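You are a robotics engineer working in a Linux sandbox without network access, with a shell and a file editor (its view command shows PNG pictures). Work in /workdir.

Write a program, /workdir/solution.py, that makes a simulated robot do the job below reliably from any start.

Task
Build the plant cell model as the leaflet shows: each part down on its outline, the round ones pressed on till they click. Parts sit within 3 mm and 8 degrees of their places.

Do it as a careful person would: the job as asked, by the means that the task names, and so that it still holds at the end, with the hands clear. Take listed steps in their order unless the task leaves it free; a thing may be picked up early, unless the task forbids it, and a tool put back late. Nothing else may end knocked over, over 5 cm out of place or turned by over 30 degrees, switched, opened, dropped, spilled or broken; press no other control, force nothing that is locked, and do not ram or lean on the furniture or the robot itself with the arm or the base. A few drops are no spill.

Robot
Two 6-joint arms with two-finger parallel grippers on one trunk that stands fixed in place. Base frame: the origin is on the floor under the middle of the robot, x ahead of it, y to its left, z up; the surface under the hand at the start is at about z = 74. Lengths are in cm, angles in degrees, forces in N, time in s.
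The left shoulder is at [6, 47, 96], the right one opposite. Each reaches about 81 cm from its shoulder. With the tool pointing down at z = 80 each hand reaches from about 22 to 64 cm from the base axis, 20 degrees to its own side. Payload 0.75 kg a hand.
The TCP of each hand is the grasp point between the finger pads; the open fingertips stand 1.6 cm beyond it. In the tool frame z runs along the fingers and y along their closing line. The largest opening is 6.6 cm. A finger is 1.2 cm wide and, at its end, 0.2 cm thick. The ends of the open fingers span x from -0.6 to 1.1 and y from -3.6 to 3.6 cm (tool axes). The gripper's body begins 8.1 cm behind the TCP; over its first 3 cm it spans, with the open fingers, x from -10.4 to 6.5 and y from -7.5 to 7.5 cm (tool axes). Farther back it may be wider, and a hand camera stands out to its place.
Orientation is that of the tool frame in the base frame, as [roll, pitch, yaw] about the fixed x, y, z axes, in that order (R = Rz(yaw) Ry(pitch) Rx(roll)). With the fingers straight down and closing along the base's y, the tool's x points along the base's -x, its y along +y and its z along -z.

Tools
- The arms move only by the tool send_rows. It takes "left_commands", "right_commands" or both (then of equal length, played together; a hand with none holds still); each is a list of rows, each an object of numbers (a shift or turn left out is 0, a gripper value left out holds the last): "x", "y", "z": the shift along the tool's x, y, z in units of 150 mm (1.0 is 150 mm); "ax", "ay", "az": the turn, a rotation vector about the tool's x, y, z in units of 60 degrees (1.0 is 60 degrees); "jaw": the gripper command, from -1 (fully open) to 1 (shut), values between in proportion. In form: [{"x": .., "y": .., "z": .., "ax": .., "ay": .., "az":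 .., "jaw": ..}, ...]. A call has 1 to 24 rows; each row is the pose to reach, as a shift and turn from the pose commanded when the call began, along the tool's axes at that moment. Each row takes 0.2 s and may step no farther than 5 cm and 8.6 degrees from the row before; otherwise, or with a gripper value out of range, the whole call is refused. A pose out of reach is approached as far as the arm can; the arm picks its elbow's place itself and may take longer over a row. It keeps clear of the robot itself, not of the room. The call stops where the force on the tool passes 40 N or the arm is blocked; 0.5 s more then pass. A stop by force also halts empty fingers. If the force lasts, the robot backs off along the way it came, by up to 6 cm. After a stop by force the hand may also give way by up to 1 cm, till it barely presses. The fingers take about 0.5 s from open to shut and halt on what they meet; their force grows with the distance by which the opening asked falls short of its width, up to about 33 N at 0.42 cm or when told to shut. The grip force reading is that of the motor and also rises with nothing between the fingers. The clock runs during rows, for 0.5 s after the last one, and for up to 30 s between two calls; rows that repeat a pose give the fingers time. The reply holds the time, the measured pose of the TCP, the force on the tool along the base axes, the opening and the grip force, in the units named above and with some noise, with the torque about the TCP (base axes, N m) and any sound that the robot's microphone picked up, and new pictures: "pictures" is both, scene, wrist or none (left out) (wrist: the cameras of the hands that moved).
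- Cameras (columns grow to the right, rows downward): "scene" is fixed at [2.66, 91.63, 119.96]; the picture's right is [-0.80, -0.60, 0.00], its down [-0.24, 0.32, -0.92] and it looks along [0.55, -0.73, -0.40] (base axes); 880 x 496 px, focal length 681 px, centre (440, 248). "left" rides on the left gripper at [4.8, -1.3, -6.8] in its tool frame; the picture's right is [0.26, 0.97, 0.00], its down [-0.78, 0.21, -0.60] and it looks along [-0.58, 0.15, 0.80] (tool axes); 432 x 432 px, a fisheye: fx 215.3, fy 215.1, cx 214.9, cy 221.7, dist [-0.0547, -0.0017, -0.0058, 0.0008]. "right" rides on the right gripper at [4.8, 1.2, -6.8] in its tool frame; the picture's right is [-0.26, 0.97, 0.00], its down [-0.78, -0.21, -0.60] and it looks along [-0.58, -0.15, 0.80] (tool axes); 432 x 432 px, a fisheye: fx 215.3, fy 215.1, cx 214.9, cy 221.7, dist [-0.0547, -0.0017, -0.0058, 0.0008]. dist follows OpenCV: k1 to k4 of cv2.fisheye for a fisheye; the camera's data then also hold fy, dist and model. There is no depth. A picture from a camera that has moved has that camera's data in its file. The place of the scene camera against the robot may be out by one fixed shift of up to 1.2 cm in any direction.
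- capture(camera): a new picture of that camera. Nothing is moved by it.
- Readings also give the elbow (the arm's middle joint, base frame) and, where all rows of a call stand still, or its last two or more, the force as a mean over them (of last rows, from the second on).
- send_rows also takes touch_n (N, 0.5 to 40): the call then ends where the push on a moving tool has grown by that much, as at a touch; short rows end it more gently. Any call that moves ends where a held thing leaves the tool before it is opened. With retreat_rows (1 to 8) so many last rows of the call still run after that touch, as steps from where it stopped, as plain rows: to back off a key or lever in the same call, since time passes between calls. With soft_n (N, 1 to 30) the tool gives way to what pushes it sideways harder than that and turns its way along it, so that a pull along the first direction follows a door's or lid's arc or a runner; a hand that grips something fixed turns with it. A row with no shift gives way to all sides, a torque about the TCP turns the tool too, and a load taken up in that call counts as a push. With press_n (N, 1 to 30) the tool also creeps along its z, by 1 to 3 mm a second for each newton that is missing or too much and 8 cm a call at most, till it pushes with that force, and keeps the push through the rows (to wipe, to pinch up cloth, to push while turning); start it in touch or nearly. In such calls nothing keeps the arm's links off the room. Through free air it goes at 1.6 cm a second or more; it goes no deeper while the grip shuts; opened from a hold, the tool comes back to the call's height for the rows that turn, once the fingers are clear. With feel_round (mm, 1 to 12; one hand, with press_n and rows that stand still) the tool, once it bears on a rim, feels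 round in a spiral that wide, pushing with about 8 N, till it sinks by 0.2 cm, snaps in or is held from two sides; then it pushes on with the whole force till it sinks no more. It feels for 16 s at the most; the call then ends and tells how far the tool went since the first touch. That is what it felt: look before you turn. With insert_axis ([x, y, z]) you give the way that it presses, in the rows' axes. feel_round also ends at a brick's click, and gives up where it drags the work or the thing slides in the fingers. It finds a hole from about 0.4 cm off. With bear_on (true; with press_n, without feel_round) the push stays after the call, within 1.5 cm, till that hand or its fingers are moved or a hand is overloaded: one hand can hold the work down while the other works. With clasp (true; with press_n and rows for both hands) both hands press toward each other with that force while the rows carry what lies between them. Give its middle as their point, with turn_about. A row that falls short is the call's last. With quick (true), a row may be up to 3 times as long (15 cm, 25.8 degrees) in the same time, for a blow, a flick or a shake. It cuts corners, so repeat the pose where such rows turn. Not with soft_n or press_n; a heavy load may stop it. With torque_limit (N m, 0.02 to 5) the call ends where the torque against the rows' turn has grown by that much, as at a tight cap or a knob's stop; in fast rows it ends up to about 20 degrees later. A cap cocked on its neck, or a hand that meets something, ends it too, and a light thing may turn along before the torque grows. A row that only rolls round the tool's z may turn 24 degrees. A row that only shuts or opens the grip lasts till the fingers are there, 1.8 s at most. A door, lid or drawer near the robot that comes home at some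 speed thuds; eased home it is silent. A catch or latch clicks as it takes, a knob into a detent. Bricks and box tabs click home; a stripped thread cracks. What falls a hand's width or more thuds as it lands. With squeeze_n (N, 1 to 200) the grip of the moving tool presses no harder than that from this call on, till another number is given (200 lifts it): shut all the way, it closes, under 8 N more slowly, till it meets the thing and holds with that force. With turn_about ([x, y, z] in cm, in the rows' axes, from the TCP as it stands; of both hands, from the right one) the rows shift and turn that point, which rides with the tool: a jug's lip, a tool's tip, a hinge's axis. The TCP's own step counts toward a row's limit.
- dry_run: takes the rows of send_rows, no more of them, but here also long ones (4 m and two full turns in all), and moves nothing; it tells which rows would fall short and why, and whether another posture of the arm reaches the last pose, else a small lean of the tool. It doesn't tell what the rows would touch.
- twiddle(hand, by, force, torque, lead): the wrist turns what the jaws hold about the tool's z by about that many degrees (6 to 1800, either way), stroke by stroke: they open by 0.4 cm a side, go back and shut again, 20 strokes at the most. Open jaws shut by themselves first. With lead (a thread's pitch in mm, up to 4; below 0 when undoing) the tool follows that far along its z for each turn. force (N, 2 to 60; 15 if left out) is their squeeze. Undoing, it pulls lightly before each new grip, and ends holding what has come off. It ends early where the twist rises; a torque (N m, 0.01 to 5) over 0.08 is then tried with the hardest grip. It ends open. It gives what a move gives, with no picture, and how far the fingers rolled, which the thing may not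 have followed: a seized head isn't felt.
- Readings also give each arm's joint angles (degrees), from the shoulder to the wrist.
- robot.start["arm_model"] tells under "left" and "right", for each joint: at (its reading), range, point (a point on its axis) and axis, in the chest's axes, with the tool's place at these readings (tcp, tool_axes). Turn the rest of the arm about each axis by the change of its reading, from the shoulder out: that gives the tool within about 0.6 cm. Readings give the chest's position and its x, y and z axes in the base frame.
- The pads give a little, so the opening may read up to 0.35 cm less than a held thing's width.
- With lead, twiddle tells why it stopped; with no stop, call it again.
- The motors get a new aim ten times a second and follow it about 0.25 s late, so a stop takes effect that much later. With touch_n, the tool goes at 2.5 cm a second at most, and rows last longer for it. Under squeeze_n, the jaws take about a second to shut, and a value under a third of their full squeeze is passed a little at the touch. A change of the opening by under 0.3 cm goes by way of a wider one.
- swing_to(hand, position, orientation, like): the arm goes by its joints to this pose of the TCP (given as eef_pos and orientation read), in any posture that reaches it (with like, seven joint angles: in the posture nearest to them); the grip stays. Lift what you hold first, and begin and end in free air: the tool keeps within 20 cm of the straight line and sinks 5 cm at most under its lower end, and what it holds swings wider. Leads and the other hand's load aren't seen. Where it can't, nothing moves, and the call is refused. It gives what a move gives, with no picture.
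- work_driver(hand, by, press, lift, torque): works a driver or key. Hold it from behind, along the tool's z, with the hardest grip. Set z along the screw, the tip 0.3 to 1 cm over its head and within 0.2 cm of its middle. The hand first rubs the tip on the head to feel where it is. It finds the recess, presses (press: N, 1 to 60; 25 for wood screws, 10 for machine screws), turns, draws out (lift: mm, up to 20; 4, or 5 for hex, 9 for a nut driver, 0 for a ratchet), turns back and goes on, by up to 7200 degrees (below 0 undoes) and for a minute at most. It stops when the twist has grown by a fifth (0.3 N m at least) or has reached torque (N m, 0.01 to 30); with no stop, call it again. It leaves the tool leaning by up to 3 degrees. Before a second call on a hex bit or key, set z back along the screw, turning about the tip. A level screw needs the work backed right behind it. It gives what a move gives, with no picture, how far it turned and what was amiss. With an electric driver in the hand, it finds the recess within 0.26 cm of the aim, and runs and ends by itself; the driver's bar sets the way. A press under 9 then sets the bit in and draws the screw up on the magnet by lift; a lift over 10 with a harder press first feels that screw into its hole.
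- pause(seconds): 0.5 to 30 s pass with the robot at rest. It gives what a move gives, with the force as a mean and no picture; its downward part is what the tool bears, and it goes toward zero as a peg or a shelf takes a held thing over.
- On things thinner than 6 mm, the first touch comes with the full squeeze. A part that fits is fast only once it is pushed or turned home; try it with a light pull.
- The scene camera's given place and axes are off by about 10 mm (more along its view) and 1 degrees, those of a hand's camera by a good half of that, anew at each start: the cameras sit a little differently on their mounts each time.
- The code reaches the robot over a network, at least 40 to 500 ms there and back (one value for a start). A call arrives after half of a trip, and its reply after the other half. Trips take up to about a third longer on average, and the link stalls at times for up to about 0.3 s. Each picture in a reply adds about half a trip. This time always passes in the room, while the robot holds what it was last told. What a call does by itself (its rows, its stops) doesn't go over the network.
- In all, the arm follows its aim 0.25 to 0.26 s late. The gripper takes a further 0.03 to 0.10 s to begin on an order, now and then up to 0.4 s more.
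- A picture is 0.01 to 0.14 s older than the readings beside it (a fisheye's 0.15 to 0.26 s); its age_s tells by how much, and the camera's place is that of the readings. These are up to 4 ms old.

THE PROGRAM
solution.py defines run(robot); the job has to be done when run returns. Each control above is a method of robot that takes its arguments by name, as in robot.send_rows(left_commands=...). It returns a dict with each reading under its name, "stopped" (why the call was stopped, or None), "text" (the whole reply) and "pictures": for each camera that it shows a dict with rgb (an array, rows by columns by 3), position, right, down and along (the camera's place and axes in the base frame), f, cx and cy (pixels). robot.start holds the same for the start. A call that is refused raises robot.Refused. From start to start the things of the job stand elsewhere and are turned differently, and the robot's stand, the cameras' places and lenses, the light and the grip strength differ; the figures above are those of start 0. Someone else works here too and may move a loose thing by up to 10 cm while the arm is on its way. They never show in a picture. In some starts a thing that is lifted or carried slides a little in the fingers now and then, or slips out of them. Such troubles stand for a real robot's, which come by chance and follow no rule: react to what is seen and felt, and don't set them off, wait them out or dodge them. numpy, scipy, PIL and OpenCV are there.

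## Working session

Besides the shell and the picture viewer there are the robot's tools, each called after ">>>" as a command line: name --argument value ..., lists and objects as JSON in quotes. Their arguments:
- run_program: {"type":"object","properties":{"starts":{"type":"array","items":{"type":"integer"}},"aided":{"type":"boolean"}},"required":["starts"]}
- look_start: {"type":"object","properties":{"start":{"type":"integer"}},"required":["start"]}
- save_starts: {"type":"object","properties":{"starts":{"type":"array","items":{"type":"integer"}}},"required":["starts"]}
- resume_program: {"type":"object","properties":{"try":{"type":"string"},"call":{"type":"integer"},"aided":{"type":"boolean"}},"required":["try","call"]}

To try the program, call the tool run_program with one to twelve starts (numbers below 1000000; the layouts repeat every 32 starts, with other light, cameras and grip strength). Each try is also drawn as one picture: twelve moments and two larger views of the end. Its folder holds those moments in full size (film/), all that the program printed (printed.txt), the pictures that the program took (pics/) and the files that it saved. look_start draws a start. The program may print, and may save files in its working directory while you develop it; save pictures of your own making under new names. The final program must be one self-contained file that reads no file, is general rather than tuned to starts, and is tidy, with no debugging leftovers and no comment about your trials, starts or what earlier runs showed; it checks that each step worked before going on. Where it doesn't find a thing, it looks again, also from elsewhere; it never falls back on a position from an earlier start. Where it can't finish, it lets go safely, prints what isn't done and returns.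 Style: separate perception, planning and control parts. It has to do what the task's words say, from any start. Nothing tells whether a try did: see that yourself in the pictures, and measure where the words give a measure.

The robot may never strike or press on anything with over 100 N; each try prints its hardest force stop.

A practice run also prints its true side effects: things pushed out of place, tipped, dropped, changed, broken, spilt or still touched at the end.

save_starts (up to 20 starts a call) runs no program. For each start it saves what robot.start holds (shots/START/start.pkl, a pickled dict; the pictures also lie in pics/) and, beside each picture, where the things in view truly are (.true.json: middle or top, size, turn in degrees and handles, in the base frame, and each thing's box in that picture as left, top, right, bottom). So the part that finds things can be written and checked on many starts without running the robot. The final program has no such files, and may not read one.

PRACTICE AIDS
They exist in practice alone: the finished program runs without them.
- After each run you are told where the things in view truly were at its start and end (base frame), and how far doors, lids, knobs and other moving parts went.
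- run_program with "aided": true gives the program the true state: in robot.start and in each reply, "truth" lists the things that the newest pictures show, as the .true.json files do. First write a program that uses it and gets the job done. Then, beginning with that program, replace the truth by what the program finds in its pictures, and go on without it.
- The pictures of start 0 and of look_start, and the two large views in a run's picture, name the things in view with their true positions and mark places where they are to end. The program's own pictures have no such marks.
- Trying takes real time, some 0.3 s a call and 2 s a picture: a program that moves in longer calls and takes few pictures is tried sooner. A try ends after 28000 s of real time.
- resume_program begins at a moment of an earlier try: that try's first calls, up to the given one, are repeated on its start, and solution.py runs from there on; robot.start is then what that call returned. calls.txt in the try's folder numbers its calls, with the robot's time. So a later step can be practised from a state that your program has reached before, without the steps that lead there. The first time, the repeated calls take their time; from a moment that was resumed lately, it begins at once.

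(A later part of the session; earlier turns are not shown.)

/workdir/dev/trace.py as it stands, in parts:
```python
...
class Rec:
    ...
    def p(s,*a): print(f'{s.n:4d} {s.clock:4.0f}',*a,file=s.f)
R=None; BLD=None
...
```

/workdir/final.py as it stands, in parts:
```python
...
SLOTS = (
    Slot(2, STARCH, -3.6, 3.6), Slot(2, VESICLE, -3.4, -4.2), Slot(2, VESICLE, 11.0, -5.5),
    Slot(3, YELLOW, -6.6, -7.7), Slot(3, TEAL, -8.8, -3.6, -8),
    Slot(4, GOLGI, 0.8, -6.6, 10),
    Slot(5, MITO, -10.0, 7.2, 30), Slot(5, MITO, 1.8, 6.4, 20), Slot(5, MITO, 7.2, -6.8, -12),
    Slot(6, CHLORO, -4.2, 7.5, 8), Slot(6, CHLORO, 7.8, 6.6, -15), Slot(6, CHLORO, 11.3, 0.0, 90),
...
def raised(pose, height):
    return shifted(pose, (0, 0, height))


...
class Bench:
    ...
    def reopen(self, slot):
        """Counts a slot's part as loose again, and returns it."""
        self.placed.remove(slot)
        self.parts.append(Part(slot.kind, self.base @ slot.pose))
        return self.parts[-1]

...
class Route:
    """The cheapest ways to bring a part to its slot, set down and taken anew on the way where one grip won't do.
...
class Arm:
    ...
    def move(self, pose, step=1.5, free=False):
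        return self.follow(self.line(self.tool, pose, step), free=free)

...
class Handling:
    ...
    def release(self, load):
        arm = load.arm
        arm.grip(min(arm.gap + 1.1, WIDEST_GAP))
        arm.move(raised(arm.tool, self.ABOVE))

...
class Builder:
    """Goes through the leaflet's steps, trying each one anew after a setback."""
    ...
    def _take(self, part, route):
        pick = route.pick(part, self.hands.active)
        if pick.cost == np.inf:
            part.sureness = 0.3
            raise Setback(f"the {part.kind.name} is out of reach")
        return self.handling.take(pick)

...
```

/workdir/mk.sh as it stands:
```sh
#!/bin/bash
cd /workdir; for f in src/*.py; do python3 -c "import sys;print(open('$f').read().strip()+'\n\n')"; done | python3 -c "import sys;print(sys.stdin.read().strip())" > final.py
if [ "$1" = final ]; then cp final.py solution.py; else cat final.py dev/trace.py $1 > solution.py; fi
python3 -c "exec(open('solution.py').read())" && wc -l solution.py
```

```bash
cd /workdir && cat src/00_head.py src/10_kit.py src/60_plan.py
```

```text
"""Builds the plant cell model in the leaflet's order, by sight of the two hand cameras.

The arms are first calibrated on the cell base and the table is mapped. The base is drawn nearer if its slots are hard
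to reach. Each part is then taken, lined up over its outline, lowered onto its rib or pressed onto its peg, and checked.

Lengths are in cm, angles in degrees, forces in N. Poses are 4 x 4 matrices, in the robot's base frame unless said
otherwise; "the base" is the cell base, and a part's frame lies in its foot.
"""
import itertools
from copy import copy
from dataclasses import dataclass, field, replace
from functools import cached_property

import cv2
import numpy as np
from scipy.ndimage import gaussian_filter1d
from scipy.optimize import linear_sum_assignment
from scipy.spatial.transform import Rotation


# ======================================================================
# The kit, as the leaflet shows it
# ======================================================================

@dataclass(frozen=True)
class Kind:
    """A kind of part, with the height of its dome or the border and step of the plate on its top.

    Ink is the colour of its printed outline. Its tint (redness and blueness against wood) runs from deep to pale with
    the glare on it; bloom is how much wider it looks in pictures than it is.
    """
    name: str
    length: float
    width: float
    height: float
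    ink: tuple
    deep: tuple
    pale: tuple
    brightness: tuple = (-1.6, 1.0)
    dome: float = 0.0
    plate: tuple = ()
    bloom: float = 0.997

    @property
    def round(self):
        return self.length == self.width

    @property
    def tint(self):
        return np.r_[np.add(self.deep, self.pale) / 2, 0.12 * sum(self.brightness) * (self.dome > 0)]

    @property
    def grip_heights(self):
        """How far above the part's foot the fingertips may stay, each with its cost; the usual one comes first."""
        if self.dome:
            return (0.38, 0), (0.58, 1.0)
        return ((0.8, 0), (1.35, 0.7)) if self.plate else ((0.62, 0), (1.2, 2.5))

    @property
    def grip_height(self):
        return self.grip_heights[0][0]

    @property
    def power(self):
        """The exponent of the superellipse that is its outline."""
        return 2.0 if self.round else 2.55


STARCH = Kind("starch grain", 2.2, 2.2, 2.04, dome=1.05, bloom=1.012,
              ink=(225, 222, 195), deep=(-0.1, 0.15), pale=(-0.17, 0.28), brightness=(-0.4, 1.0))
VESICLE = Kind("vesicle", 1.6, 1.6, 1.84, dome=0.73, bloom=0.99,
               ink=(175, 55, 40), deep=(0.82, 0.12), pale=(0.64, -0.06))
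YELLOW = Kind("yellow reticulum", 4.4, 1.9, 1.73, ink=(220, 185, 55), deep=(0.06, -1.1), pale=(-0.02, -0.28))
TEAL = Kind("teal reticulum", 5.7, 2.2, 1.79, ink=(45, 120, 110), deep=(-0.85, 0.26), pale=(-0.52, 0.27))
GOLGI = Kind("golgi body", 4.7, 2.7, 1.8, ink=(210, 115, 130), deep=(0.33, 0.43), pale=(0.13, 0.44))
MITO = Kind("mitochondrion", 3.3, 1.7, 1.72, ink=(215, 125, 45), deep=(0.42, -0.62), pale=(0.07, 0.04))
CHLORO = Kind("chloroplast", 4.0, 2.1, 1.72, ink=(70, 135, 50), deep=(-0.8, -0.45), pale=(-0.48, 0.04))
NUCLEUS = Kind("nucleus", 5.0, 5.0, 2.2, plate=(0.47, 0.3), ink=(110, 65, 125), deep=(0.12, 0.75), pale=(-0.04, 0.57))
NUCLEOLUS = Kind("nucleolus", 1.8, 1.8, 1.76, dome=0.82, bloom=0.975,
                 ink=(30, 25, 35), deep=(0.02, 0.16), pale=(-0.05, 0.37), brightness=(-2.5, -0.6))
VACUOLE = Kind("vacuole", 9.6, 5.2, 2.57, plate=(0.46, 0.15),
               ink=(85, 140, 180), deep=(-0.62, 0.56), pale=(-0.42, 0.45))
KINDS = (STARCH, VESICLE, YELLOW, TEAL, GOLGI, MITO, CHLORO, NUCLEUS, NUCLEOLUS, VACUOLE)


@dataclass(frozen=True)
class Slot:
    """A part's place in the frame of the cell base's floor."""
    step: int
    kind: Kind
    x: float
    y: float
    yaw: float = 0.0
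    z: float = 0.0

    @property
    def pose(self):
        return level_frame(self.x, self.y, self.z, self.yaw)


SLOTS = (
    Slot(2, STARCH, -3.6, 3.6), Slot(2, VESICLE, -3.4, -4.2), Slot(2, VESICLE, 11.0, -5.5),
    Slot(3, YELLOW, -6.6, -7.7), Slot(3, TEAL, -8.8, -3.6, -8),
    Slot(4, GOLGI, 0.8, -6.6, 10),
    Slot(5, MITO, -10.0, 7.2, 30), Slot(5, MITO, 1.8, 6.4, 20), Slot(5, MITO, 7.2, -6.8, -12),
    Slot(6, CHLORO, -4.2, 7.5, 8), Slot(6, CHLORO, 7.8, 6.6, -15), Slot(6, CHLORO, 11.3, 0.0, 90),
    Slot(7, NUCLEUS, -8.6, 1.8),
    Slot(8, NUCLEOLUS, -8.6, 1.8, z=NUCLEUS.height),
    Slot(9, VACUOLE, 3.2, 0.0),
)

BASE_HALF = (15.0, 11.0)
BASE_CORNER = 3.05
RIM_WIDTH = 0.91
RIM_HEIGHT = 0.59
FLOOR_HEIGHT = 2.0
FLOOR_COLOUR = np.array([212.0, 210.0, 145.0])
TABLE_Z = 74.0
FLOOR_Z = TABLE_Z + FLOOR_HEIGHT
WIDEST_GAP = 6.6
GRIP_POINT = np.array([0.3, 0.0, 1.0])


# ======================================================================
# Planning
# ======================================================================

TILTS = np.array([-20, -10, 0, 10, 15, 20, 25, 30, 35, 40, 45, 50, 55])
HEADINGS = np.arange(0, 360, 15)
HOP_COST = 3.0


class Obstacles:
    """Height maps of all that a hand must keep clear of, but for the part that it handles."""

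    BODY = np.array([[x, y, -8.1] for x in (-10.4, -6, -2, 2.5, 6.5) for y in (-7, -3.5, 0, 3.5, 7)] + [[5.5, 0, -6.3]])
    FINGER = np.array([[x, y, Fingers.TIP - depth] for depth in (0, 0.6, 1.3, 2.2, 3.4, 4.8)
                       for x in (-0.17 - 0.36 * depth, 0.3, 0.82 + 0.2 * depth)
                       for y in (0.1 * depth, 0.18 + 0.44 * depth)])

    def __init__(self, bench, without=None):
        terrain = self.terrain = bench.terrain
        inside = -off_base(bench.base, terrain.points)
        self.kit = np.float32((FLOOR_Z + RIM_HEIGHT * (inside < RIM_WIDTH)) * (inside > 0))
        for part in bench.parts + bench.placed_parts:
            if part is not without:
                terrain.paint(self.kit, part.footprint(), part.body[:, 2].max())
        self.kit_grown, self.terrain_grown = (cv2.dilate(heights, np.ones((15, 15)))
                                              for heights in (self.kit, terrain.heights))
        self.rims = cv2.dilate(terrain.heights, cv2.getStructuringElement(cv2.MORPH_ELLIPSE, (5, 5)))

    def _sinks(self, heights, tools, points):
        """How deep the points of each tool pose sink into a height map."""
        placed = points @ np.swapaxes(tools[..., :3, :3], -1, -2) + tools[..., None, :3, 3]
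        return (self.terrain.at(heights, placed) - placed[..., 2]).max(-1)

    def _fingers(self, gap):
        finger = self.FINGER + (0, gap / 2, 0)
        return np.vstack([finger, finger * (1, -1, 1)])

    def cost(self, tools, gaps=()):
        """The cost of coming near things with the hand's body and, at the given gaps, with its fingers."""
        checks = [(self.kit_grown, self.BODY, 0.8, 5), (self.terrain_grown, self.BODY, 0.5, 1)]
        if len(gaps):
            fingers = np.vstack([self._fingers(gap) for gap in gaps])
            checks += [(self.kit, fingers, 0.1, 10), (self.terrain.heights, fingers, 0.15, 10),
                       (self.rims, fingers, 0.3, 3)]
        return sum(weight * np.maximum(self._sinks(heights, tools, points) + margin, 0)
                   for heights, points, margin, weight in checks)

    def headroom(self, tools, gap, load=np.zeros((0, 3))):
        """How far the hand, with the points of its load, stays above everything along a path of tool poses."""
        points = np.vstack([self.BODY, self._fingers(gap), load])
        return -self._sinks(np.maximum(self.kit_grown, self.terrain_grown), tools, points).max()

    def free_spots(self, radius, keep_clear=None):
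        """Places on bare, level ground with that much room all round."""
        terrain, taken = self.terrain, np.float32(self.kit > 0)
        if keep_clear is not None:
            terrain.paint(taken, keep_clear, 1)
        free = (terrain.depth_within(terrain.level) > radius + 1) & (terrain.depth_within(taken == 0) > radius + 2.5)
        spots = np.dstack([terrain.points[..., :2], terrain.heights])
        return spots[::8, ::8][free[::8, ::8]]


def beam_clearance(tools):
    """How far the hand stays from the beam that carries the arms along the table's near edge."""
    corners = np.vstack([Obstacles.BODY, [[0, 5, -3], [0, -5, -3]]])
    x, z = (tools[..., axis, :3] @ corners.T + tools[..., axis, 3:] for axis in (0, 2))
    return np.hypot(np.maximum(x - 14, 0), np.maximum(z - 77, 0)).min(-1) - 5


def strain(arm, tools):
    """The cost of an arm's posture at tool poses and just above them; infinite where it can't work.

    An arm is unsteady when it is nearly stretched out or its wrist is nearly straight.
    """
    kinematics, costs = arm.kinematics, []
    for poses in (tools, raised(tools, 4)):
        joints = kinematics.inverse(poses) - arm.model.offsets
        stretch, roll, bend = np.linalg.norm(kinematics.wrist(poses), axis=-1), abs(joints[..., 3]), joints[..., 4]
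        leeway = np.minimum(joints - kinematics.limits[:, 0], kinematics.limits[:, 1] - joints)
        fits = ((leeway > (5, 1, 5, 5, 5, 8)).all(-1) & (bend > 9) & (roll < 105)
                & (stretch < kinematics.upper_arm + kinematics.forearm - 0.6))
        overshoots = [(stretch - 55) / 4, (stretch - 57.8) / 0.8, (32 - stretch) / 6, roll / 100, (28 - bend) / 14,
                      (60 - leeway[..., 5]) / 60, (6 - leeway[..., 1]) / 2]
        costs.append(np.where(fits, np.square(np.maximum(overshoots, 0)).sum(0), np.inf))
    return np.maximum(*costs) + np.square(tilt_of(tools) / 35) + np.square(np.maximum(2.5 - beam_clearance(tools), 0))


def strain_at_slot(arm, tools):
    """Fitting a part asks for a more upright hand than taking it."""
    return 1.5 * strain(arm, tools) + np.square(np.maximum(tilt_of(tools) - 22, 0) / 8)


def grips(height, headings, tilts):
    """Tool poses, in the frame of a thing's foot, that grip its middle with the fingertips at that height."""
    axes, angle = tool_axes(headings, tilts), np.radians(tilts)
    rise = height + (Fingers.TIP - GRIP_POINT[2]) * np.cos(angle) + 0.5 * abs(np.sin(angle))
    return frame(np.multiply.outer(rise, (0, 0, 1)) - axes @ GRIP_POINT, axes)


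def width_across(kind, skew):
    """A part's width between fingers whose heading is skewed against its length."""
    ring = oval(kind.length / 2, kind.width / 2, kind.power, 96)[0] @ level_axes(skew)
    return 2 * abs(ring[abs(ring[:, 0]) < 1.0, 1]).max()


def repeats(tools, height, failed_grips):
    """How often the fingers have failed along about the same line and at about the same height."""
    return sum(np.exp(-np.square(wrap(heading_of(tools) - heading, 180) / 25) - np.square((height - level) / 0.5))
               for heading, level in failed_grips)


def fitting_yaws(kind):
    return HEADINGS if kind.round else np.array([0, 180])


@dataclass
class Pick:
    """A way to take a part: the tool's pose in the part's frame, the fingertips' height, and how wide to open."""
    cost: float
    arm: object
    part: Part
    grip: np.ndarray
    height: float
    gap: float


@dataclass
class Put:
    """A way to put a held part down: its pose in the room, on its slot or on a spot of the table."""
    cost: float
    pose: np.ndarray
    on_slot: bool


class Route:
    """The cheapest ways to bring a part to its slot, set down and taken anew on the way where one grip won't do.

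    Costs are tabled by arm, by hold (across the part, or by its ends) and by the hand's tilt.
    """

    def __init__(self, arms, bench, slot, part=None, pull=None):
        """Given a pull of the base, the part is only taken out of its way."""
        kind = self.kind = slot.kind
        self.arms, self.pull = arms, pull
        self.obstacles = Obstacles(bench, without=part)
        self.goal = (pull.end if pull else bench.base) @ slot.pose
        self.holds = (0,) if kind.round or kind.length > WIDEST_GAP - 0.8 else (0, 90)
        helds = inverse(grips(kind.grip_height, np.array(self.holds)[:, None], TILTS))
        self.direct = np.array([[self._cost_at_slot(arm, held).min(0) for held in helds] for arm in arms])

    @property
    def _goals(self):
        return self.goal @ frame(axes=level_axes(fitting_yaws(self.kind)))

    def _cost_at_slot(self, arm, helds):
        """For each way round that fits the slot, the cost of each of a stack of holds."""
        tools, by_ends = self._goals[:, None] @ inverse(helds), not self.kind.round and abs(helds[0, 1, 0]) > 0.7
        cost = strain_at_slot(arm, tools) + 5 * by_ends
        gap = (self.kind.length if by_ends else self.kind.width) + 0.8
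        return cost if self.pull else cost + self.obstacles.cost(tools, [gap])

    def _cost_at_spots(self, arm, tools):
        cost = strain(arm, tools)
        cost[cost < np.inf] += self.obstacles.cost(tools[cost < np.inf])
        return cost

    @staticmethod
    def _lean_cost(lean):
        """A part let go on the table at a slight lean settles by itself."""
        return np.where(abs(lean) <= 16, np.square(lean / 9), np.inf)

    @cached_property
    def spots(self):
        return self.obstacles.free_spots(self.kind.length / 2, self.pull.swept if self.pull else None)

    @cached_property
    def _by_spots(self):
        """The cost to go of a part that lies at each spot in each yaw, and of a held one that is first set down."""
        tools = frame(self.spots)[:, None, None] @ grips(self.kind.grip_height, HEADINGS[:, None], TILTS)
        alike = len(fitting_yaws(self.kind))
        costs = np.array([self._cost_at_spots(arm, tools) for arm in self.arms])
        costs = costs.reshape(len(self.arms), len(self.spots), alike, len(HEADINGS) // alike, len(TILTS)).min(2)
        costs = np.stack([np.roll(costs, -hold // HEADINGS[1], 2) + hold / 90 for hold in self.holds], 1)
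        held, leaning = self.direct, self._lean_cost(TILTS[:, None] - TILTS)
        for _ in range(3):
            lying = HOP_COST + (costs + np.minimum(held, self.direct)[:, :, None, None]).min((0, 1, 4))
            held = ((costs + lying[..., None]).min((2, 3), initial=np.inf)[:, :, None] + leaning).min(3)
        return np.tile(lying, alike), held

    def _picks(self, part, onward, short=0.0):
        """The best grips of each sort; a short grip takes the part nearer to the hand than its middle."""
        kind = self.kind
        skews = (0,) if kind.round else (0, -15, 15, -30, 30, -45, 45, 75, 90, 105)
        for skew, (height, height_cost) in itertools.product(skews, kind.grip_heights):
            width, hold = width_across(kind, skew), int(skew > 45)
            if width > WIDEST_GAP - 0.6 or hold >= len(self.holds):
                continue
            choices = grips(height, skew + fitting_yaws(kind)[:, None], TILTS)
            choices = shifted(choices, short * unit(choices[..., :3, 0] * (1, 1, 0)))
            tools = part.pose @ choices
            extra = (height_cost + hold + np.square((skew - 90 * hold) / 12)
                     + 2 * repeats(tools, height, part.failed_grips))
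            by_arm = [strain(arm, tools) + extra + rest[hold] for arm, rest in zip(self.arms, onward)]
            for room, room_cost in ((2.0, 0), (1.1, 0.7)):
                gap = min(width + room, WIDEST_GAP)
                crowding = self.obstacles.cost(tools, np.linspace(width, gap, 3)) + room_cost
                for arm, costs in zip(self.arms, by_arm + crowding):
                    yield Pick(costs.min(), arm, part, choices[best_of(costs)], height, gap)

    def pick(self, part, favourite=None):
        """The best way to take the part; the arm that is at work already is slightly favoured."""
        def cheapest(onward, short=0.0):
            return min(self._picks(part, onward, short), key=lambda pick: pick.cost - 0.3 * (pick.arm is favourite))

        if not self.pull:
            pick = cheapest(self.direct)
            if pick.cost < self.direct.min() + HOP_COST + 1:
                return pick
        by_spot = self._by_spots[1]
        pick = cheapest(by_spot if self.pull else np.minimum(by_spot, self.direct))
        for short in np.linspace(0.3, 0.45 + (self.kind.length - self.kind.width) / 2, 3):
            if pick.cost == np.inf:
                pick = cheapest(by_spot, short)
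        return pick

    def put(self, arm, held, onto_slot):
        """The best place for the part that an arm holds, with the pose held in its tool."""
        best = Put(np.inf, self.goal, True)
        if onto_slot and not self.pull:
            costs = self._cost_at_slot(arm, held[None])
            best = Put(costs.min(), self._goals[costs.argmin()], True)
        if best.cost < self.direct.min() + HOP_COST or not len(self.spots):
            return best
        for lean in (0, -6, 6, -11, 11, -16, 16):
            axes = turn(lean * held[1, :3])
            rest = frame((0, 0, -(SHAPES[self.kind].cloud @ axes[2]).min()), axes)
            poses = frame(self.spots[:, None], level_axes(HEADINGS)) @ rest
            costs = (self._cost_at_spots(arm, poses @ inverse(held)) + self._by_spots[0] + self._lean_cost(lean)
                     + 0.02 * apart(poses, arm.tool))
            if costs.min() < best.cost:
                best = Put(costs.min(), poses[best_of(costs)], False)
        return best


def best_of(costs):
    return np.unravel_index(costs.argmin(), costs.shape)


@dataclass
class Pull:
    """A way to draw the cell base nearer by its rim; grip is the tool's pose in the base's frame."""
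    start: np.ndarray
    distance: float
    cost: float = 0.0
    arm: object = None
    grip: np.ndarray = None

    @property
    def end(self):
        return shifted(self.start, (-self.distance, 0, 0))

    @property
    def swept(self):
        return np.vstack([base_corners(self.start), base_corners(self.end)])

    def room(self, terrain):
        """How far each cell of the map is from the ground that the base sweeps."""
        area = np.zeros_like(terrain.heights)
        terrain.paint(area, self.swept, 1)
        return terrain.depth_within(area == 0)

    def blockers(self, bench):
        room = self.room(bench.terrain)
        return [part for part in bench.loose_parts
                if bench.terrain.at(room, part.body).min() < 1.8 and off_base(self.start, part.middle) > 0]


class PullPlanner:
    """Weighs drawing the cell base toward the robot, for slots that the arms reach only at a slant or not at all."""

    NEAREST = 23.0
    GAP = 2.6

    def __init__(self, arms, bench):
        self.arms, self.bench = arms, bench

    def _effort(self, base):
        """Roughly what the open slots would cost with the base at that pose."""
        total = 0
        for kind in KINDS:
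            slots = [slot for slot in self.bench.open_slots if slot.kind == kind]
            if slots:
                costs = rough_costs(self.arms, base, slots, self.bench.loose(kind))
                total += costs[linear_sum_assignment(costs)].sum()
        return total

    def _rim_grips(self):
        """Grips on the near rim, with a cost that grows with their distance from the line of the pull."""
        base = self.bench.base
        corners = np.c_[octagon(*np.subtract(BASE_HALF, RIM_WIDTH / 2), BASE_CORNER - 0.3 * RIM_WIDTH), np.zeros(8)]
        feet = np.array([frame(a + share * (b - a), level_axes(bearing(b - a)))
                         for a, b in zip(corners, np.roll(corners, -1, 0))
                         for share in np.linspace(0, 1, int(np.linalg.norm(b - a) / 1.3) + 1)[1:-1]])
        offsets = feet[:, :3, 3] @ base[:3, :3].T
        near = (offsets[:, 0] < 0) & (abs(offsets[:, 1]) < 6)
        choices = feet[near, None, None] @ grips(0.15, np.array([[0], [180]]), TILTS[TILTS <= 30])
        return choices, np.square(offsets[near, 1] / 2.5)[:, None, None] + self._crowding(base @ choices)

    def _crowding(self, tools):
        return Obstacles(replace(self.bench, parts=[])).cost(tools, [self.GAP])

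    def best(self):
        bench, terrain = self.bench, self.bench.terrain
        choices, grip_costs = self._rim_grips()
        pulls = [Pull(bench.base, 0.0, self._effort(bench.base))]
        for distance in np.arange(base_corners(bench.base)[:, 0].min() - self.NEAREST, 3, -2.0):
            pull = Pull(bench.base, distance)
            if (terrain.heights[pull.room(terrain) == 0] > TABLE_Z + 2).any():
                continue
            effort = self._effort(pull.end) + 1.3 * HOP_COST * (1 + len(pull.blockers(bench))) + 0.1 * distance
            for arm in self.arms:
                costs = grip_costs + np.maximum(*(strain(arm, base @ choices) for base in (pull.start, pull.end)))
                pulls.append(replace(pull, cost=effort + costs.min(), arm=arm, grip=choices[best_of(costs)]))
        return min(pulls, key=lambda pull: pull.cost)


def rough_costs(arms, base, slots, parts):
    """What each of some slots would cost with each of some parts of their kind, leaving obstacles aside."""
    def by_tilt(measure, pose):
        kind = slots[0].kind
        tools = pose @ grips(kind.grip_height, fitting_yaws(kind)[:, None], TILTS)
        return np.array([measure(arm, tools).min(0) for arm in arms])

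    costs = np.zeros((len(slots), len(parts)))
    takes = [by_tilt(strain, part.pose) for part in parts]
    for row, slot in enumerate(slots):
        put = by_tilt(strain_at_slot, base @ slot.pose)
        for column, (part, take) in enumerate(zip(parts, takes)):
            reach = np.array([np.linalg.norm((part.middle - arm.kinematics.shoulder)[:2]) for arm in arms])
            by_spot = put.min(1) + 1.5 * HOP_COST + np.clip(reach - 50, 0, 25) / 3
            costs[row, column] = min((take + put).min(), by_spot.min(), 100)
    return costs


def choose_part(arms, bench, slot):
    """The loose part that suits a slot best, given its kind's other open slots; one on the base comes first."""
    parts = bench.sure(slot.kind) or bench.loose(slot.kind)
    parts = [part for part in parts if off_base(bench.base, part.middle) < 0] or parts
    slots = [slot] + [other for other in bench.open_slots if other.kind == slot.kind and other != slot]
    return parts[linear_sum_assignment(rough_costs(arms, bench.base, slots[:len(parts)], parts))[1][0]]
```

```bash
cd /workdir && cat > dev/inj_pop.py <<'EOF'
# development only: really pops a placed part, behind the builder's back
_pp=Builder._press_popped
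_done=set()
def _pp2(s,latest):
    i=SLOTS.index(latest)
    if latest in s.bench.placed and i in (2,13) and i not in _done:
        _done.add(i)
        slot=SLOTS[0] if i==2 else SLOTS[13]
        R.p('SETBACK (inject) pop',slot.kind.name)
        part=s.bench.reopen(slot)
        load=s._take(part,Route(s.arms,s.bench,slot,part))
        t0=load.arm.tool
        for h in (0.5,0.9,1.3,1.8):
            c=s.hands.ear.clicks
            load.arm.move(raised(t0,h),step=0.3)
            if s.hands.ear.clicks<c: break
        load.arm.move(raised(t0,0.35),step=0.3)
        s.handling.release(load)
        s.bench.placed.append(slot)
        R.p('SETBACK (inject) clicks',s.hands.ear.clicks,'filled',len(s.bench.round_slots_filled))
    _pp(s,latest)
    R.p('  ledger',s.hands.ear.clicks,len(s.bench.round_slots_filled))
Builder._press_popped=_pp2
EOF
./mk.sh dev/inj_pop.py; cat l.sh
```

```text
2548 solution.py
#!/bin/bash
cd /workdir; python3 dev/l1.py "$@" | sed -E 's/INSPECT (s[01][.0-9]+ ){15}INSPECTED 15//' | grep -vE '^ *[0-9]+ [a-z]+ [LR] t[0-9]+ (SET *|FIT[0-9]+ t[0-9]+ (v[-.0-9]+ |snap |s[01][.0-9]+ ){1,7}OK *)$' | sed -E 's/(s[01]\.[0-9]+ ){6,}/.. /' | grep -v '^$' | cut -c1-${W:-260}
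```

>>> run_program --starts '[112,113,114,115]' --aided true

```text
start 112: the program ran to its end; ended at 1233 s after 728 calls; force stops 0; side effects: none; picture: runs/022_start112/film.png
truly, at the start (base frame, cm): cell base middle [44.9, -4.8, 75.3], turned -174.0 degrees; blue vacuole middle [57.0, -41.5, 75.9], turned -5.0 degrees; green chloroplast middle [23.1, -39.3, 74.9], turned 97.0 degrees; green chloroplast middle [70.3, 19.8, 74.9], turned -46.0 degrees; green chloroplast middle [42.8, -22.1, 74.9], turned -76.0 degrees; orange mitochondrion middle [47.5, 14.6, 75.5], turned 49.0 degrees; orange mitochondrion middle [43.9, -32.4, 75.5], turned 173.0 degrees; orange mitochondrion middle [41.7, 28.7, 75.5], turned 123.0 degrees; pink golgi body middle [26.5, -28.1, 74.9], turned -146.0 degrees; teal reticulum middle [70.5, 30.0, 74.9], turned 41.0 degrees; yellow reticulum middle [32.6, 28.0, 74.9], turned -40.0 degrees; purple nucleus middle [55.7, 21.0, 76.0], turned 148.0 degrees; red vesicle middle [41.1, 16.1, 75.5], turned 39.0 degrees; red vesicle middle [63.7, -23.9, 74.9], turned -45.0 degrees; white starch grain middle [35.6, -46.7, 75.0], turned -37.0 degrees; black nucleolus middle [48.2, 24.7, 75.4], turned 158.0 degrees
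truly, at the end (base frame, cm): cell base middle [39.8, -5.3, 75.3], turned -175.0 degrees; blue vacuole middle [36.7, -5.5, 77.3], turned 5.0 degrees; green chloroplast middle [32.7, -12.5, 76.9], turned 170.0 degrees; green chloroplast middle [28.6, -6.3, 76.9], turned -85.0 degrees; green chloroplast middle [44.7, -12.3, 76.9], turned -167.0 degrees; orange mitochondrion middle [50.5, -11.5, 76.9], turned -145.0 degrees; orange mitochondrion middle [38.6, -11.8, 76.9], turned -155.0 degrees; orange mitochondrion middle [32.0, 0.9, 76.9], turned 173.0 degrees; pink golgi body middle [38.5, 1.3, 76.9], turned 15.0 degrees; teal reticulum middle [48.3, -0.9, 76.9], turned -3.0 degrees; yellow reticulum middle [45.7, 3.0, 76.9], turned -174.0 degrees; purple nucleus middle [48.6, -6.3, 77.5], turned -159.0 degrees; red vesicle middle [28.4, -0.8, 76.9], turned -122.0 degrees; red vesicle middle [42.8, -0.8, 76.9], turned -7.0 degrees; white starch grain middle [43.7, -8.5, 77.0], turned 122.0 degrees; black nucleolus middle [48.6, -6.3, 79.1], turned -133.0 degrees

start 113: the program ran to its end; ended at 1090 s after 575 calls; force stops 0; side effects: none; picture: runs/022_start113/film.png
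truly, at the start (base frame, cm): cell base middle [52.7, -15.5, 75.3], turned -88.0 degrees; blue vacuole middle [36.3, -51.7, 75.3], turned -94.0 degrees; green chloroplast middle [53.7, -61.9, 74.9], turned 177.0 degrees; green chloroplast middle [27.8, -2.0, 74.9], turned 50.0 degrees; green chloroplast middle [55.0, -53.9, 75.5], turned 23.0 degrees; orange mitochondrion middle [68.8, 14.5, 74.9], turned 65.0 degrees; orange mitochondrion middle [35.1, -34.8, 74.9], turned 73.0 degrees; orange mitochondrion middle [34.9, 7.5, 74.9], turned 70.0 degrees; pink golgi body middle [63.0, -61.9, 74.9], turned -24.0 degrees; teal reticulum middle [52.1, 5.1, 75.5], turned 7.0 degrees; yellow reticulum middle [27.9, 10.6, 74.9], turned -169.0 degrees; purple nucleus middle [49.4, 12.5, 76.0], turned 43.0 degrees; red vesicle middle [34.7, 12.2, 74.9], turned 140.0 degrees; red vesicle middle [43.4, -62.4, 74.9], turned -54.0 degrees; white starch grain middle [43.5, -34.6, 75.0], turned 80.0 degrees; black nucleolus middle [43.6, 20.5, 75.4], turned 5.0 degrees
truly, at the end (base frame, cm): cell base middle [37.5, -15.5, 75.3], turned -88.0 degrees; blue vacuole middle [37.7, -18.7, 77.3], turned 92.0 degrees; green chloroplast middle [44.4, -23.1, 76.9], turned 77.0 degrees; green chloroplast middle [37.9, -26.8, 76.9], turned 2.0 degrees; green chloroplast middle [44.9, -11.1, 76.9], turned 100.0 degrees; orange mitochondrion middle [44.4, -5.3, 76.9], turned -57.0 degrees; orange mitochondrion middle [31.0, -22.9, 76.9], turned 80.0 degrees; orange mitochondrion middle [43.9, -17.1, 76.9], turned -67.0 degrees; pink golgi body middle [31.0, -16.5, 76.9], turned 102.0 degrees; teal reticulum middle [33.7, -6.9, 76.9], turned -96.0 degrees; yellow reticulum middle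 [29.6, -9.2, 76.9], turned -88.0 degrees; purple nucleus middle [39.0, -6.9, 77.5], turned 31.0 degrees; red vesicle middle [33.2, -12.3, 76.9], turned 38.0 degrees; red vesicle middle [32.4, -26.7, 76.9], turned 37.0 degrees; white starch grain middle [41.0, -11.8, 77.0], turned 142.0 degrees; black nucleolus middle [39.0, -6.9, 79.1], turned -22.0 degrees

start 114: the program ran to its end; ended at 1086 s after 639 calls; force stops 0; side effects: none; picture: runs/022_start114/film.png
truly, at the start (base frame, cm): cell base middle [51.0, -2.0, 75.3], turned -90.0 degrees; blue vacuole middle [57.0, -36.5, 75.9], turned -5.0 degrees; green chloroplast middle [60.7, -19.6, 74.9], turned 179.0 degrees; green chloroplast middle [70.0, 28.6, 74.9], turned 27.0 degrees; green chloroplast middle [30.5, -21.5, 74.9], turned 60.0 degrees; orange mitochondrion middle [46.9, 34.0, 75.5], turned -134.0 degrees; orange mitochondrion middle [48.8, -31.3, 75.5], turned 57.0 degrees; orange mitochondrion middle [64.8, 15.1, 74.9], turned 0.0 degrees; pink golgi body middle [34.0, -2.3, 74.9], turned -86.0 degrees; teal reticulum middle [32.6, 28.3, 74.9], turned 92.0 degrees; yellow reticulum middle [45.9, 28.3, 75.5], turned 39.0 degrees; purple nucleus middle [43.8, 45.2, 75.4], turned 156.0 degrees; red vesicle middle [58.2, 28.4, 75.5], turned 98.0 degrees; red vesicle middle [34.6, -45.2, 74.9], turned -35.0 degrees; white starch grain middle [58.6, -26.9, 75.6], turned -68.0 degrees; black nucleolus middle [48.6, 20.2, 75.4], turned 69.0 degrees
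truly, at the end (base frame, cm): cell base middle [36.8, -2.3, 75.3], turned -90.0 degrees; blue vacuole middle [37.0, -5.4, 77.3], turned 90.0 degrees; green chloroplast middle [43.4, -10.1, 76.9], turned -106.0 degrees; green chloroplast middle [44.4, 1.9, 76.9], turned -83.0 degrees; green chloroplast middle [36.8, -13.6, 76.9], turned -1.0 degrees; orange mitochondrion middle [44.1, 7.7, 76.9], turned -61.0 degrees; orange mitochondrion middle [30.0, -9.4, 76.9], turned 78.0 degrees; orange mitochondrion middle [43.2, -4.1, 76.9], turned -70.0 degrees; pink golgi body middle [30.3, -3.0, 76.9], turned -80.0 degrees; teal reticulum middle [33.3, 6.5, 76.9], turned 82.0 degrees; yellow reticulum middle [29.2, 4.3, 76.9], turned -90.0 degrees; purple nucleus middle [38.7, 6.3, 77.5], turned 180.0 degrees; red vesicle middle [32.7, 1.2, 76.9], turned 159.0 degrees; red vesicle middle [31.3, -13.2, 76.9], turned 130.0 degrees; white starch grain middle [40.5, 1.3, 77.0], turned -34.0 degrees; black nucleolus middle [38.7, 6.3, 79.1], turned -51.0 degrees

start 115: the program ran to its end; ended at 917 s after 580 calls; force stops 0; side effects: none; picture: runs/022_start115/film.png
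truly, at the start (base frame, cm): cell base middle [52.1, -6.6, 75.3], turned -87.0 degrees; blue vacuole middle [59.9, -39.6, 75.9], turned -46.0 degrees; green chloroplast middle [63.4, -51.1, 74.9], turned -159.0 degrees; green chloroplast middle [71.1, 22.3, 74.9], turned 47.0 degrees; green chloroplast middle [29.0, -38.4, 74.9], turned -62.0 degrees; orange mitochondrion middle [33.0, 17.8, 74.9], turned -147.0 degrees; orange mitochondrion middle [33.8, -31.0, 74.9], turned -24.0 degrees; orange mitochondrion middle [47.5, 35.4, 74.9], turned 0.0 degrees; pink golgi body middle [44.1, -40.9, 75.5], turned -161.0 degrees; teal reticulum middle [73.6, 34.4, 74.9], turned 120.0 degrees; yellow reticulum middle [47.6, 21.7, 75.5], turned 93.0 degrees; purple nucleus middle [60.1, 14.9, 76.0], turned 158.0 degrees; red vesicle middle [41.1, 13.9, 75.5], turned 41.0 degrees; red vesicle middle [55.4, -28.9, 75.5], turned 115.0 degrees; white starch grain middle [36.1, -6.7, 75.0], turned -70.0 degrees; black nucleolus middle [31.6, -9.2, 74.8], turned 12.0 degrees
truly, at the end (base frame, cm): cell base middle [37.4, -6.9, 75.3], turned -88.0 degrees; blue vacuole middle [37.4, -10.1, 77.3], turned -88.0 degrees; green chloroplast middle [44.2, -14.5, 76.9], turned -103.0 degrees; green chloroplast middle [44.8, -2.5, 76.9], turned -81.0 degrees; green chloroplast middle [37.7, -18.2, 76.9], turned 2.0 degrees; orange mitochondrion middle [43.9, -8.5, 76.9], turned -69.0 degrees; orange mitochondrion middle [30.8, -14.3, 76.9], turned 80.0 degrees; orange mitochondrion middle [44.3, 3.3, 76.9], turned -58.0 degrees; pink golgi body middle [30.9, -7.9, 76.9], turned -78.0 degrees; teal reticulum middle [33.6, 1.8, 76.9], turned -96.0 degrees; yellow reticulum middle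 [29.5, -0.6, 76.9], turned 91.0 degrees; purple nucleus middle [38.9, 1.7, 77.5], turned 129.0 degrees; red vesicle middle [33.1, -3.6, 76.9], turned -121.0 degrees; red vesicle middle [32.2, -18.1, 76.9], turned 57.0 degrees; white starch grain middle [40.9, -3.2, 77.0], turned -126.0 degrees; black nucleolus middle [38.9, 1.7, 79.1], turned -38.0 degrees
```

```bash
cd /workdir && for r in runs/022_*; do echo == $r; grep -n -A28 'inject) pop' $r/log.txt | grep -vE 'stand|settle' | cut -c1-150 | head -60; grep -E 'END|ledger' $r/log.txt | tail -2; done
```

```text
== runs/022_start112
96: 143  269 SETBACK (inject) pop starch grain
97- 143  269 TAKE starch grain right (43.7,-8.0,76.00 y-174 l0) h-69 t0 skew -0 gap 4.2/0.38 cost 0.0
100- 151  286   held [0.49 0.04 1.69] gap 2.08
101- 152  287    ! send_rows  pop
102- 155  292 SETBACK (inject) clicks 2 filled 3
103- 155  292 TAKE vesicle right (28.1,-0.6,76.00 y-174 l0) h-39 t0 skew -0 gap 3.6/0.38 cost 0.0
108- 166  306 SETBACK take the grip on the vesicle didn't hold
109- 166  306 TAKE vesicle right (28.0,-0.3,76.58 y-174 l0) h51 t0 skew 0 gap 3.6/0.38 cost 0.0
114- 177  322   held [0.45 0.01 1.98] gap 1.44
115- 177  322 FIT 2 h-24 t1
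116- 178  326    ! send_rows  pop
117- 179  326     inhand [ 0.03  0.01  0.02  0.09 -0.12  0.  ] 0.91
118- 179  326     sight [-0.07  0.1   3.23  0.08  0.01  0.25] 210 0.91
120- 184  333     inhand [ 0.01 -0.    0.01  0.09 -0.06  0.  ] 0.92
121- 184  333     sight [ 0.21 -0.14  1.37  0.17 -0.3   0.03] 180 0.89
122- 184  333     hover [0.06 0.04 0.07]
123- 185  336     lower 1 [-0.09  0.05  0.42] [-4.1, -8.4, -1.7]
124- 186  338    ! send_rows  snap
--
505: 669 1137 SETBACK (inject) pop nucleolus
506- 669 1137 TAKE nucleolus right (48.4,-5.9,78.20 y-174 l0) h36 t15 skew 0 gap 3.8/0.38 cost 0.5
511- 680 1156    ! send_rows  pop
512- 680 1156   held [0.68 0.04 2.09] gap 1.69
513- 681 1158    ! send_rows  pop
514- 682 1160    ! send_rows  snap
515- 684 1163 SETBACK (inject) clicks 4 filled 5
516- 684 1163 TAKE nucleolus right (48.4,-5.9,78.20 y-174 l0) h36 t15 skew 0 gap 3.8/0.38 cost 0.5
521- 694 1175   held [0.8  0.05 2.05] gap 1.67
522- 694 1175 SETBACK (info) press again nucleolus
523- 695 1177    ! send_rows  snap
524- 697 1180   ledger 5 5
525- 697 1180 TAKE vacuole right (56.8,-41.0,74.43 y-6 l0) h-6 t0 skew 0 gap 6.6/0.8 cost 0.0
528- 705 1193   held [0.17 0.05 2.25] gap 5.12
529- 705 1193 FIT 14 h6 t0
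530- 707 1198     inhand [ 0.   -0.01  0.   -0.05  0.07 -0.06] 0.95
531- 707 1198     sight [-0.04 -0.18  3.16 -0.14  0.3  -0.2 ] 289 0.88
533- 712 1205     inhand [-0.    0.    0.   -0.04  0.03  0.07] 0.95
 721 1216   ledger 5 5
 728 1232 END placed 15 real 1586 cpu 70 pics 229
== runs/022_start113
82: 152  327 SETBACK (inject) pop starch grain
83- 152  327 TAKE starch grain right (40.8,-11.7,76.00 y-87 l0) h-57 t0 skew 0 gap 4.2/0.38 cost 0.0
86- 160  342   held [0.4  0.01 1.79] gap 2.07
87- 161  344    ! send_rows  pop
88- 164  348 SETBACK (inject) clicks 2 filled 3
89- 164  348 TAKE vesicle right (32.4,-26.7,76.00 y-87 l0) h-72 t0 skew 0 gap 3.6/0.38 cost 0.0
94- 175  364   held [0.43 0.11 1.85] gap 1.48
95- 175  364 SETBACK (info) press again vesicle
96- 178  369 TAKE vesicle right (33.1,-12.2,76.00 y-87 l0) h-57 t0 skew 0 gap 3.6/0.38 cost 0.0
101- 188  383   held [0.24 0.03 1.9 ] gap 1.49
102- 188  383 SETBACK (info) press again vesicle
103- 191  388 TAKE starch grain right (40.8,-11.7,76.00 y-87 l0) h-57 t0 skew 0 gap 4.2/0.38 cost 0.0
106- 198  398   held [0.38 0.03 1.83] gap 2.09
107- 198  398 SETBACK (info) press again starch grain
108- 199  400    ! send_rows  snap
109- 201  403   ledger 3 3
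110- 201  403 TAKE yellow reticulum left (27.6,10.5,73.91 y13 l0) h-167 t15 skew 0 gap 3.9/0.62 cost 0.7
--
332: 457  872 SETBACK (inject) pop nucleolus
333- 457  872 TAKE nucleolus right (38.9,-6.8,78.20 y-88 l0) h-58 t0 skew 0 gap 3.8/0.38 cost 0.0
338- 468  893   held [ 0.09 -0.15  1.64] gap 1.69
339- 469  895    ! send_rows  pop, pop
340- 472  900 SETBACK (inject) clicks 3 filled 5
341- 472  900 TAKE nucleolus right (38.9,-6.8,78.20 y-88 l0) h-58 t0 skew 0 gap 3.8/0.38 cost 0.0
342- 474  902 SETBACK take the nucleolus wasn't seen where it was
343- 474  902 LOOK FOR nucleolus
344- 476  911    ! send_rows   row 14 (row 14: the arm would meet the robot's body; short by 0.8 cm and 0.0 degrees)
345- 479  915    ! send_rows   row 4 (row 4: the arm would meet the robot's body; short by 0.9 cm and 0.0 degrees)
346- 483  922    ! send_rows   row 12 (row 12: the arm would meet the robot's body; short by 0.8 cm and 1.0 degrees)
347- 486  927    ! send_rows   row 4 (row 4: the arm would meet the robot's body; short by 0.9 cm and 0.0 degrees)
348- 490  935    ! send_rows   row 19 (row 19: the arm would meet the robot's body; short by 0.8 cm and 0.0 degrees)
349- 496  949    ! send_rows   row 16 (row 16: the arm would meet the robot's body; short by 1.0 cm and 0.0 degrees)
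350- 499  954    ! send_rows   row 3 (row 3: the arm would meet the robot's body; short by 0.5 cm and 0.0 degrees)
351- 503  960    ! send_rows   row 11 (row 11: the arm would meet the robot's body; short by 1.2 cm and 1.0 degrees)
352- 506  964    ! send_rows   row 3 (row 3: the arm would meet the robot's body; short by 0.6 cm and 0.0 degrees)
353- 510  972    ! send_rows   row 17 (row 17: the arm would meet the robot's body; short by 0.7 cm and 0.0 degrees)
354- 513  977    ! send_rows   row 4 (row 4: the arm would meet the robot's body; short by 0.8 cm and 0.0 degrees)
355- 518  985 TAKE nucleolus right (39.0,-6.9,78.25 y-0 l0) h30 t0 skew 0 gap 3.8/0.38 cost 0.0
358- 525  995   held [ 0.22 -0.04  2.12] gap 1.66
359- 525  995 FIT 13 h123 t0
360- 527 1000     inhand [ 0.   -0.    0.04 -0.06  0.09 -0.01] 0.96
 566 1070   ledger 5 5
 575 1089 END placed 15 real 1369 cpu 61 pics 180
== runs/022_start114
85: 149  296 SETBACK (inject) pop starch grain
86- 149  296 TAKE starch grain right (40.9,1.5,76.00 y-91 l0) h59 t15 skew -0 gap 4.2/0.38 cost 0.5
93- 162  315   held [ 0.78 -0.02  2.33] gap 2.07
94- 163  317    ! send_rows  pop
95- 166  322 SETBACK (inject) clicks 2 filled 3
96- 166  322 TAKE vesicle right (31.7,-13.0,76.00 y-91 l0) h-61 t0 skew 0 gap 3.6/0.38 cost 0.0
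101- 177  339   held [0.31 0.07 1.89] gap 1.48
102- 177  339 SETBACK (info) press again vesicle
103- 180  344 TAKE vesicle right (33.1,1.4,76.00 y-91 l0) h-61 t0 skew 0 gap 3.6/0.38 cost 0.1
108- 190  358   held [0.48 0.08 1.68] gap 1.49
109- 190  358 SETBACK (info) press again vesicle
110- 193  362 TAKE starch grain right (40.9,1.5,76.00 y-91 l0) h59 t15 skew -0 gap 4.2/0.38 cost 0.5
--
467: 579  982 SETBACK (inject) pop nucleolus
468- 579  982 TAKE nucleolus left (39.0,6.7,78.20 y-90 l0) h-90 t0 skew 0 gap 3.8/0.38 cost 0.0
470- 584  990    ! send_rows  pop
472- 586  992   held [0.31 0.01 1.93] gap 1.68
473- 593 1004 SETBACK (inject) clicks 4 filled 5
474- 593 1004 TAKE nucleolus left (39.0,6.7,78.20 y-90 l0) h-90 t0 skew 0 gap 3.8/0.38 cost 0.0
477- 600 1013   held [0.37 0.01 1.83] gap 1.69
478- 600 1013 SETBACK (info) press again nucleolus
479- 601 1015    ! send_rows  snap
480- 603 1018   ledger 5 5
481- 603 1018 TAKE vacuole right (57.6,-36.2,74.42 y-4 l0) h-4 t0 skew 0 gap 6.6/0.8 cost 0.0
484- 611 1033   held [0.31 0.02 2.43] gap 5.09
485- 611 1033 FIT 14 h90 t0
486- 614 1040     inhand [ 0.01 -0.01 -0.02 -0.01 -0.01 -0.2 ] 0.85
487- 614 1040     sight [-0.1  -0.13  3.25 -0.21  0.03 -0.13] 276 0.85
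489- 619 1047     inhand [ 0.01 -0.    0.   -0.01 -0.19 -0.03] 0.88
490- 619 1047     sight [ 0.24 -0.17  1.36 -0.03  0.02 -0.23] 275 0.83
491- 619 1047     hover [ 0.02 -0.01  0.06]
492- 620 1050     lower 1 [-0.02  0.01  0.3 ] [4.3, 8.4, -0.5]
493- 621 1052     lower 0 [ 0.03 -0.14  0.01] [0.7, 0.3, 0.5]
494- 622 1052     inhand [-0.    0.    0.    0.01  0.02 -0.06] 0.88
495- 622 1052     sight [-0.01 -0.09  0.03  0.21  0.55  0.14] 270 0.83
 625 1055   ledger 5 5
 639 1086 END placed 15 real 1437 cpu 55 pics 193
== runs/022_start115
82: 139  266 SETBACK (inject) pop starch grain
83- 139  266 TAKE starch grain right (41.0,-3.2,76.00 y-88 l0) h47 t10 skew -0 gap 4.2/0.38 cost 0.2
88- 149  278   held [0.46 0.01 2.21] gap 2.11
89- 150  280    ! send_rows  pop
90- 153  284 SETBACK (inject) clicks 2 filled 3
91- 153  284 TAKE vesicle right (32.4,-18.1,76.00 y-88 l0) h-58 t0 skew 0 gap 3.6/0.38 cost 0.0
96- 163  298   held [0.35 0.1  1.92] gap 1.48
97- 163  298 SETBACK (info) press again vesicle
98- 166  303 TAKE vesicle right (33.3,-3.7,76.00 y-88 l0) h-43 t0 skew 0 gap 3.6/0.38 cost 0.0
101- 173  311   held [0.42 0.12 1.87] gap 1.48
102- 173  311 SETBACK (info) press again vesicle
103- 176  317 TAKE starch grain right (41.0,-3.2,76.00 y-88 l0) h47 t10 skew -0 gap 4.2/0.38 cost 0.2
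108- 186  330   held [0.63 0.01 2.08] gap 2.1
109- 186  330 SETBACK (info) press again starch grain
110- 187  331    ! send_rows  snap
--
396: 526  838 SETBACK (inject) pop nucleolus
397- 526  838 TAKE nucleolus right (39.1,1.8,78.20 y-88 l0) h62 t10 skew -0 gap 3.8/0.38 cost 0.4
402- 536  849   held [0.49 0.04 2.08] gap 1.68
403- 537  850    ! send_rows  pop, pop
404- 540  855 SETBACK (inject) clicks 3 filled 5
405- 540  855 TAKE nucleolus right (39.1,1.8,78.20 y-88 l0) h62 t10 skew -0 gap 3.8/0.38 cost 0.4
408- 547  863   held [0.62 0.04 2.  ] gap 1.71
409- 547  863 SETBACK (info) press again nucleolus
410- 548  864    ! send_rows  snap, snap
411- 550  867   ledger 5 5
412- 550  867 TAKE vacuole right (60.3,-39.3,74.38 y134 l0) h134 t0 skew 0 gap 6.6/0.8 cost 0.0
415- 558  880   held [0.28 0.02 2.62] gap 5.09
416- 558  880 FIT 14 h92 t0
417- 560  885     inhand [-0.01 -0.    0.    0.01 -0.25 -0.1 ] 0.92
418- 560  885     sight [-0.02 -0.01  3.16 -0.12 -0.29 -0.2 ] 277 0.84
420- 564  889     inhand [ 0.    0.   -0.01  0.01 -0.14  0.02] 0.83
421- 564  889     sight [ 0.21 -0.17  1.31 -0.04 -0.27  0.08] 264 0.83
422- 564  889     hover [-0.    0.02  0.01]
423- 565  892     lower 1 [-0.06  0.18  0.46] [-3.8, -4.2, -2.0]
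424- 565  892     hover [-0.21  0.32 -0.59]
 571  899   ledger 5 5
 580  917 END placed 15 real 1250 cpu 50 pics 179
```

```bash
cd /workdir && ./l.sh $(ls runs | grep ^022)
```

```text
== 022_start112 NB NB NB NB pull 5.8 right pulled 
  77 vesicl R t20 FIT1 t20 [inhand 86 -.19,.08,-.19,2.34,9.62,-.03] SB(86):the cell base or the held part has moved FIT1 t30 v.11 v-.12 snap F pop NOTOK 
  96 vesicl R t15 snap FIT1 t15 pop v.18 snap v.02 OK 
 120 vesicl L t10 FIT2 t10 v.25 snap v-.06 OK SB(143):pop starch grain 
 143 starch R t0 pop SB(155):clicks 2 filled 3 
 155 vesicl R t0 SB(166):the grip on the vesicle didn't hold 
 166 vesicl R t0 FIT2 t1 pop v.42 snap v-.02 OK 
 188 vesicl R t0 SB(199):the grip on the vesicle didn't hold 
 199 vesicl R t0 FIT2 t0 pop v.29 snap v.03 OK 
 225 vesicl R t0 SB(237):the grip on the vesicle didn't hold 
 237 vesicl R t0 FIT2 t0 pop v.17 snap v.01 OK 
 256 vesicl R t0 SB(271):the grip on the vesicle didn't hold 
 271 vesicl R t0 FIT2 t0 pop v.26 snap v-.03 OK 
 293 vesicl R t0 SB(304):the grip on the vesicle didn't hold NB NB NB NB NB pull 0.0 None 
 321 vesicl L t0 FIT2 t1 pop v.35 snap v.04 OK 
 339 vesicl L t0 SB(349):press again vesicle 
 352 vesicl L t15 SB(362):press again vesicle 
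 365 starch R t0 SB(373):press again starch grain snap 
 638 nucleo L t30 FIT13 t30 v.13 snap v-.02 OK SB(669):pop nucleolus 
 669 nucleo R t15 pop pop snap SB(684):clicks 4 filled 5 
 684 nucleo R t15 SB(694):press again nucleolus snap 
 728 1232 END placed 15 real 1586 cpu 70 pics 229
== 022_start113 NB NB NB NB NB 
  50 LOOK 
  58 LOOK pull 15.9 right 
  69 chloro L t0 SET pulled 
 135 vesicl R t0 FIT2 t0 v.36 snap v-.06 OK SB(152):pop starch grain 
 152 starch R t0 pop SB(164):clicks 2 filled 3 
 164 vesicl R t0 SB(175):press again vesicle 
 178 vesicl R t0 SB(188):press again vesicle 
 191 starch R t0 SB(198):press again starch grain snap 
 439 nucleo L t20 FIT13 t20 v.17 snap v.04 OK SB(457):pop nucleolus 
 457 nucleo R t0 pop SB(472):clicks 3 filled 5 
 472 nucleo R t0 SB(474):the nucleolus wasn't seen where it was 
 474 LOOK !476 row 14 (row 14: the arm would !479 row 4 (row 4: the arm would !483 row 12 (row 12: the arm would !486 row 4 (row 4: the arm would !490 row 19 (row 19: the arm would !496 row 16 (row 16: the arm would !499 row 3 (row 3: the arm would !503 row 11
 575 1089 END placed 15 real 1369 cpu 61 pics 180
== 022_start114 NB NB NB NB 
  44 LOOK pull 15.2 right 
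  46 golgi R t0 SET pulled 
 124 vesicl R t0 FIT2 t0 v.44 snap v-.05 OK SB(149):pop starch grain 
 149 starch R t15 pop SB(166):clicks 2 filled 3 
 166 vesicl R t0 SB(177):press again vesicle 
 180 vesicl R t0 SB(190):press again vesicle 
 193 starch R t15 SB(202):press again starch grain snap 
 297 mitoch L t30 SB(305):the grip on the mitochondrion didn't hold 
 305 mitoch L t30 FIT7 t30 v.52 v.45 v.47 v.46 v.47 v.29 v-.07 s0.89 OK 
 356 mitoch R t0 FIT8 t0 v.53 v.53 v.54 v.53 v.51 v.50 v.45 v.28 v-.04 s0.93 OK 
 399 chloro L t30 FIT9 t30 v.51 v.50 v.55 v.57 v.49 v.47 v.53 v.52 F s0.89 OK 
 458 chloro R t15 FIT10 t15 v.56 v.46 v.44 v.47 v.44 v.44 v.25 v-.11 s0.89 OK 
 557 nucleo L t0 FIT13 t0 v.37 snap v.02 OK SB(579):pop nucleolus 
 579 nucleo L t0 pop SB(593):clicks 4 filled 5 
 593 nucleo L t0 SB(600):press again nucleolus snap 
 639 1086 END placed 15 real 1437 cpu 55 pics 193
== 022_start115 NB NB NB NB pull 15.7 right 
  57 nucleo R t0 SET pulled 
 113 vesicl R t0 FIT2 t0 v.48 v.36 snap v.01 OK SB(139):pop starch grain 
 139 starch R t10 pop SB(153):clicks 2 filled 3 
 153 vesicl R t0 SB(163):press again vesicle 
 166 vesicl R t0 SB(173):press again vesicle 
 176 starch R t10 SB(186):press again starch grain snap 
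 275 mitoch L t20 FIT6 t20 v.59 v.54 v.50 v.51 v.47 v.34 v.14 s0.76 OK 
 505 nucleo R t10 FIT13 t10 v.19 snap v.04 OK SB(526):pop nucleolus 
 526 nucleo R t10 pop SB(540):clicks 3 filled 5 
 540 nucleo R t10 SB(547):press again nucleolus snap 
 580  917 END placed 15 real 1250 cpu 50 pics 179
```

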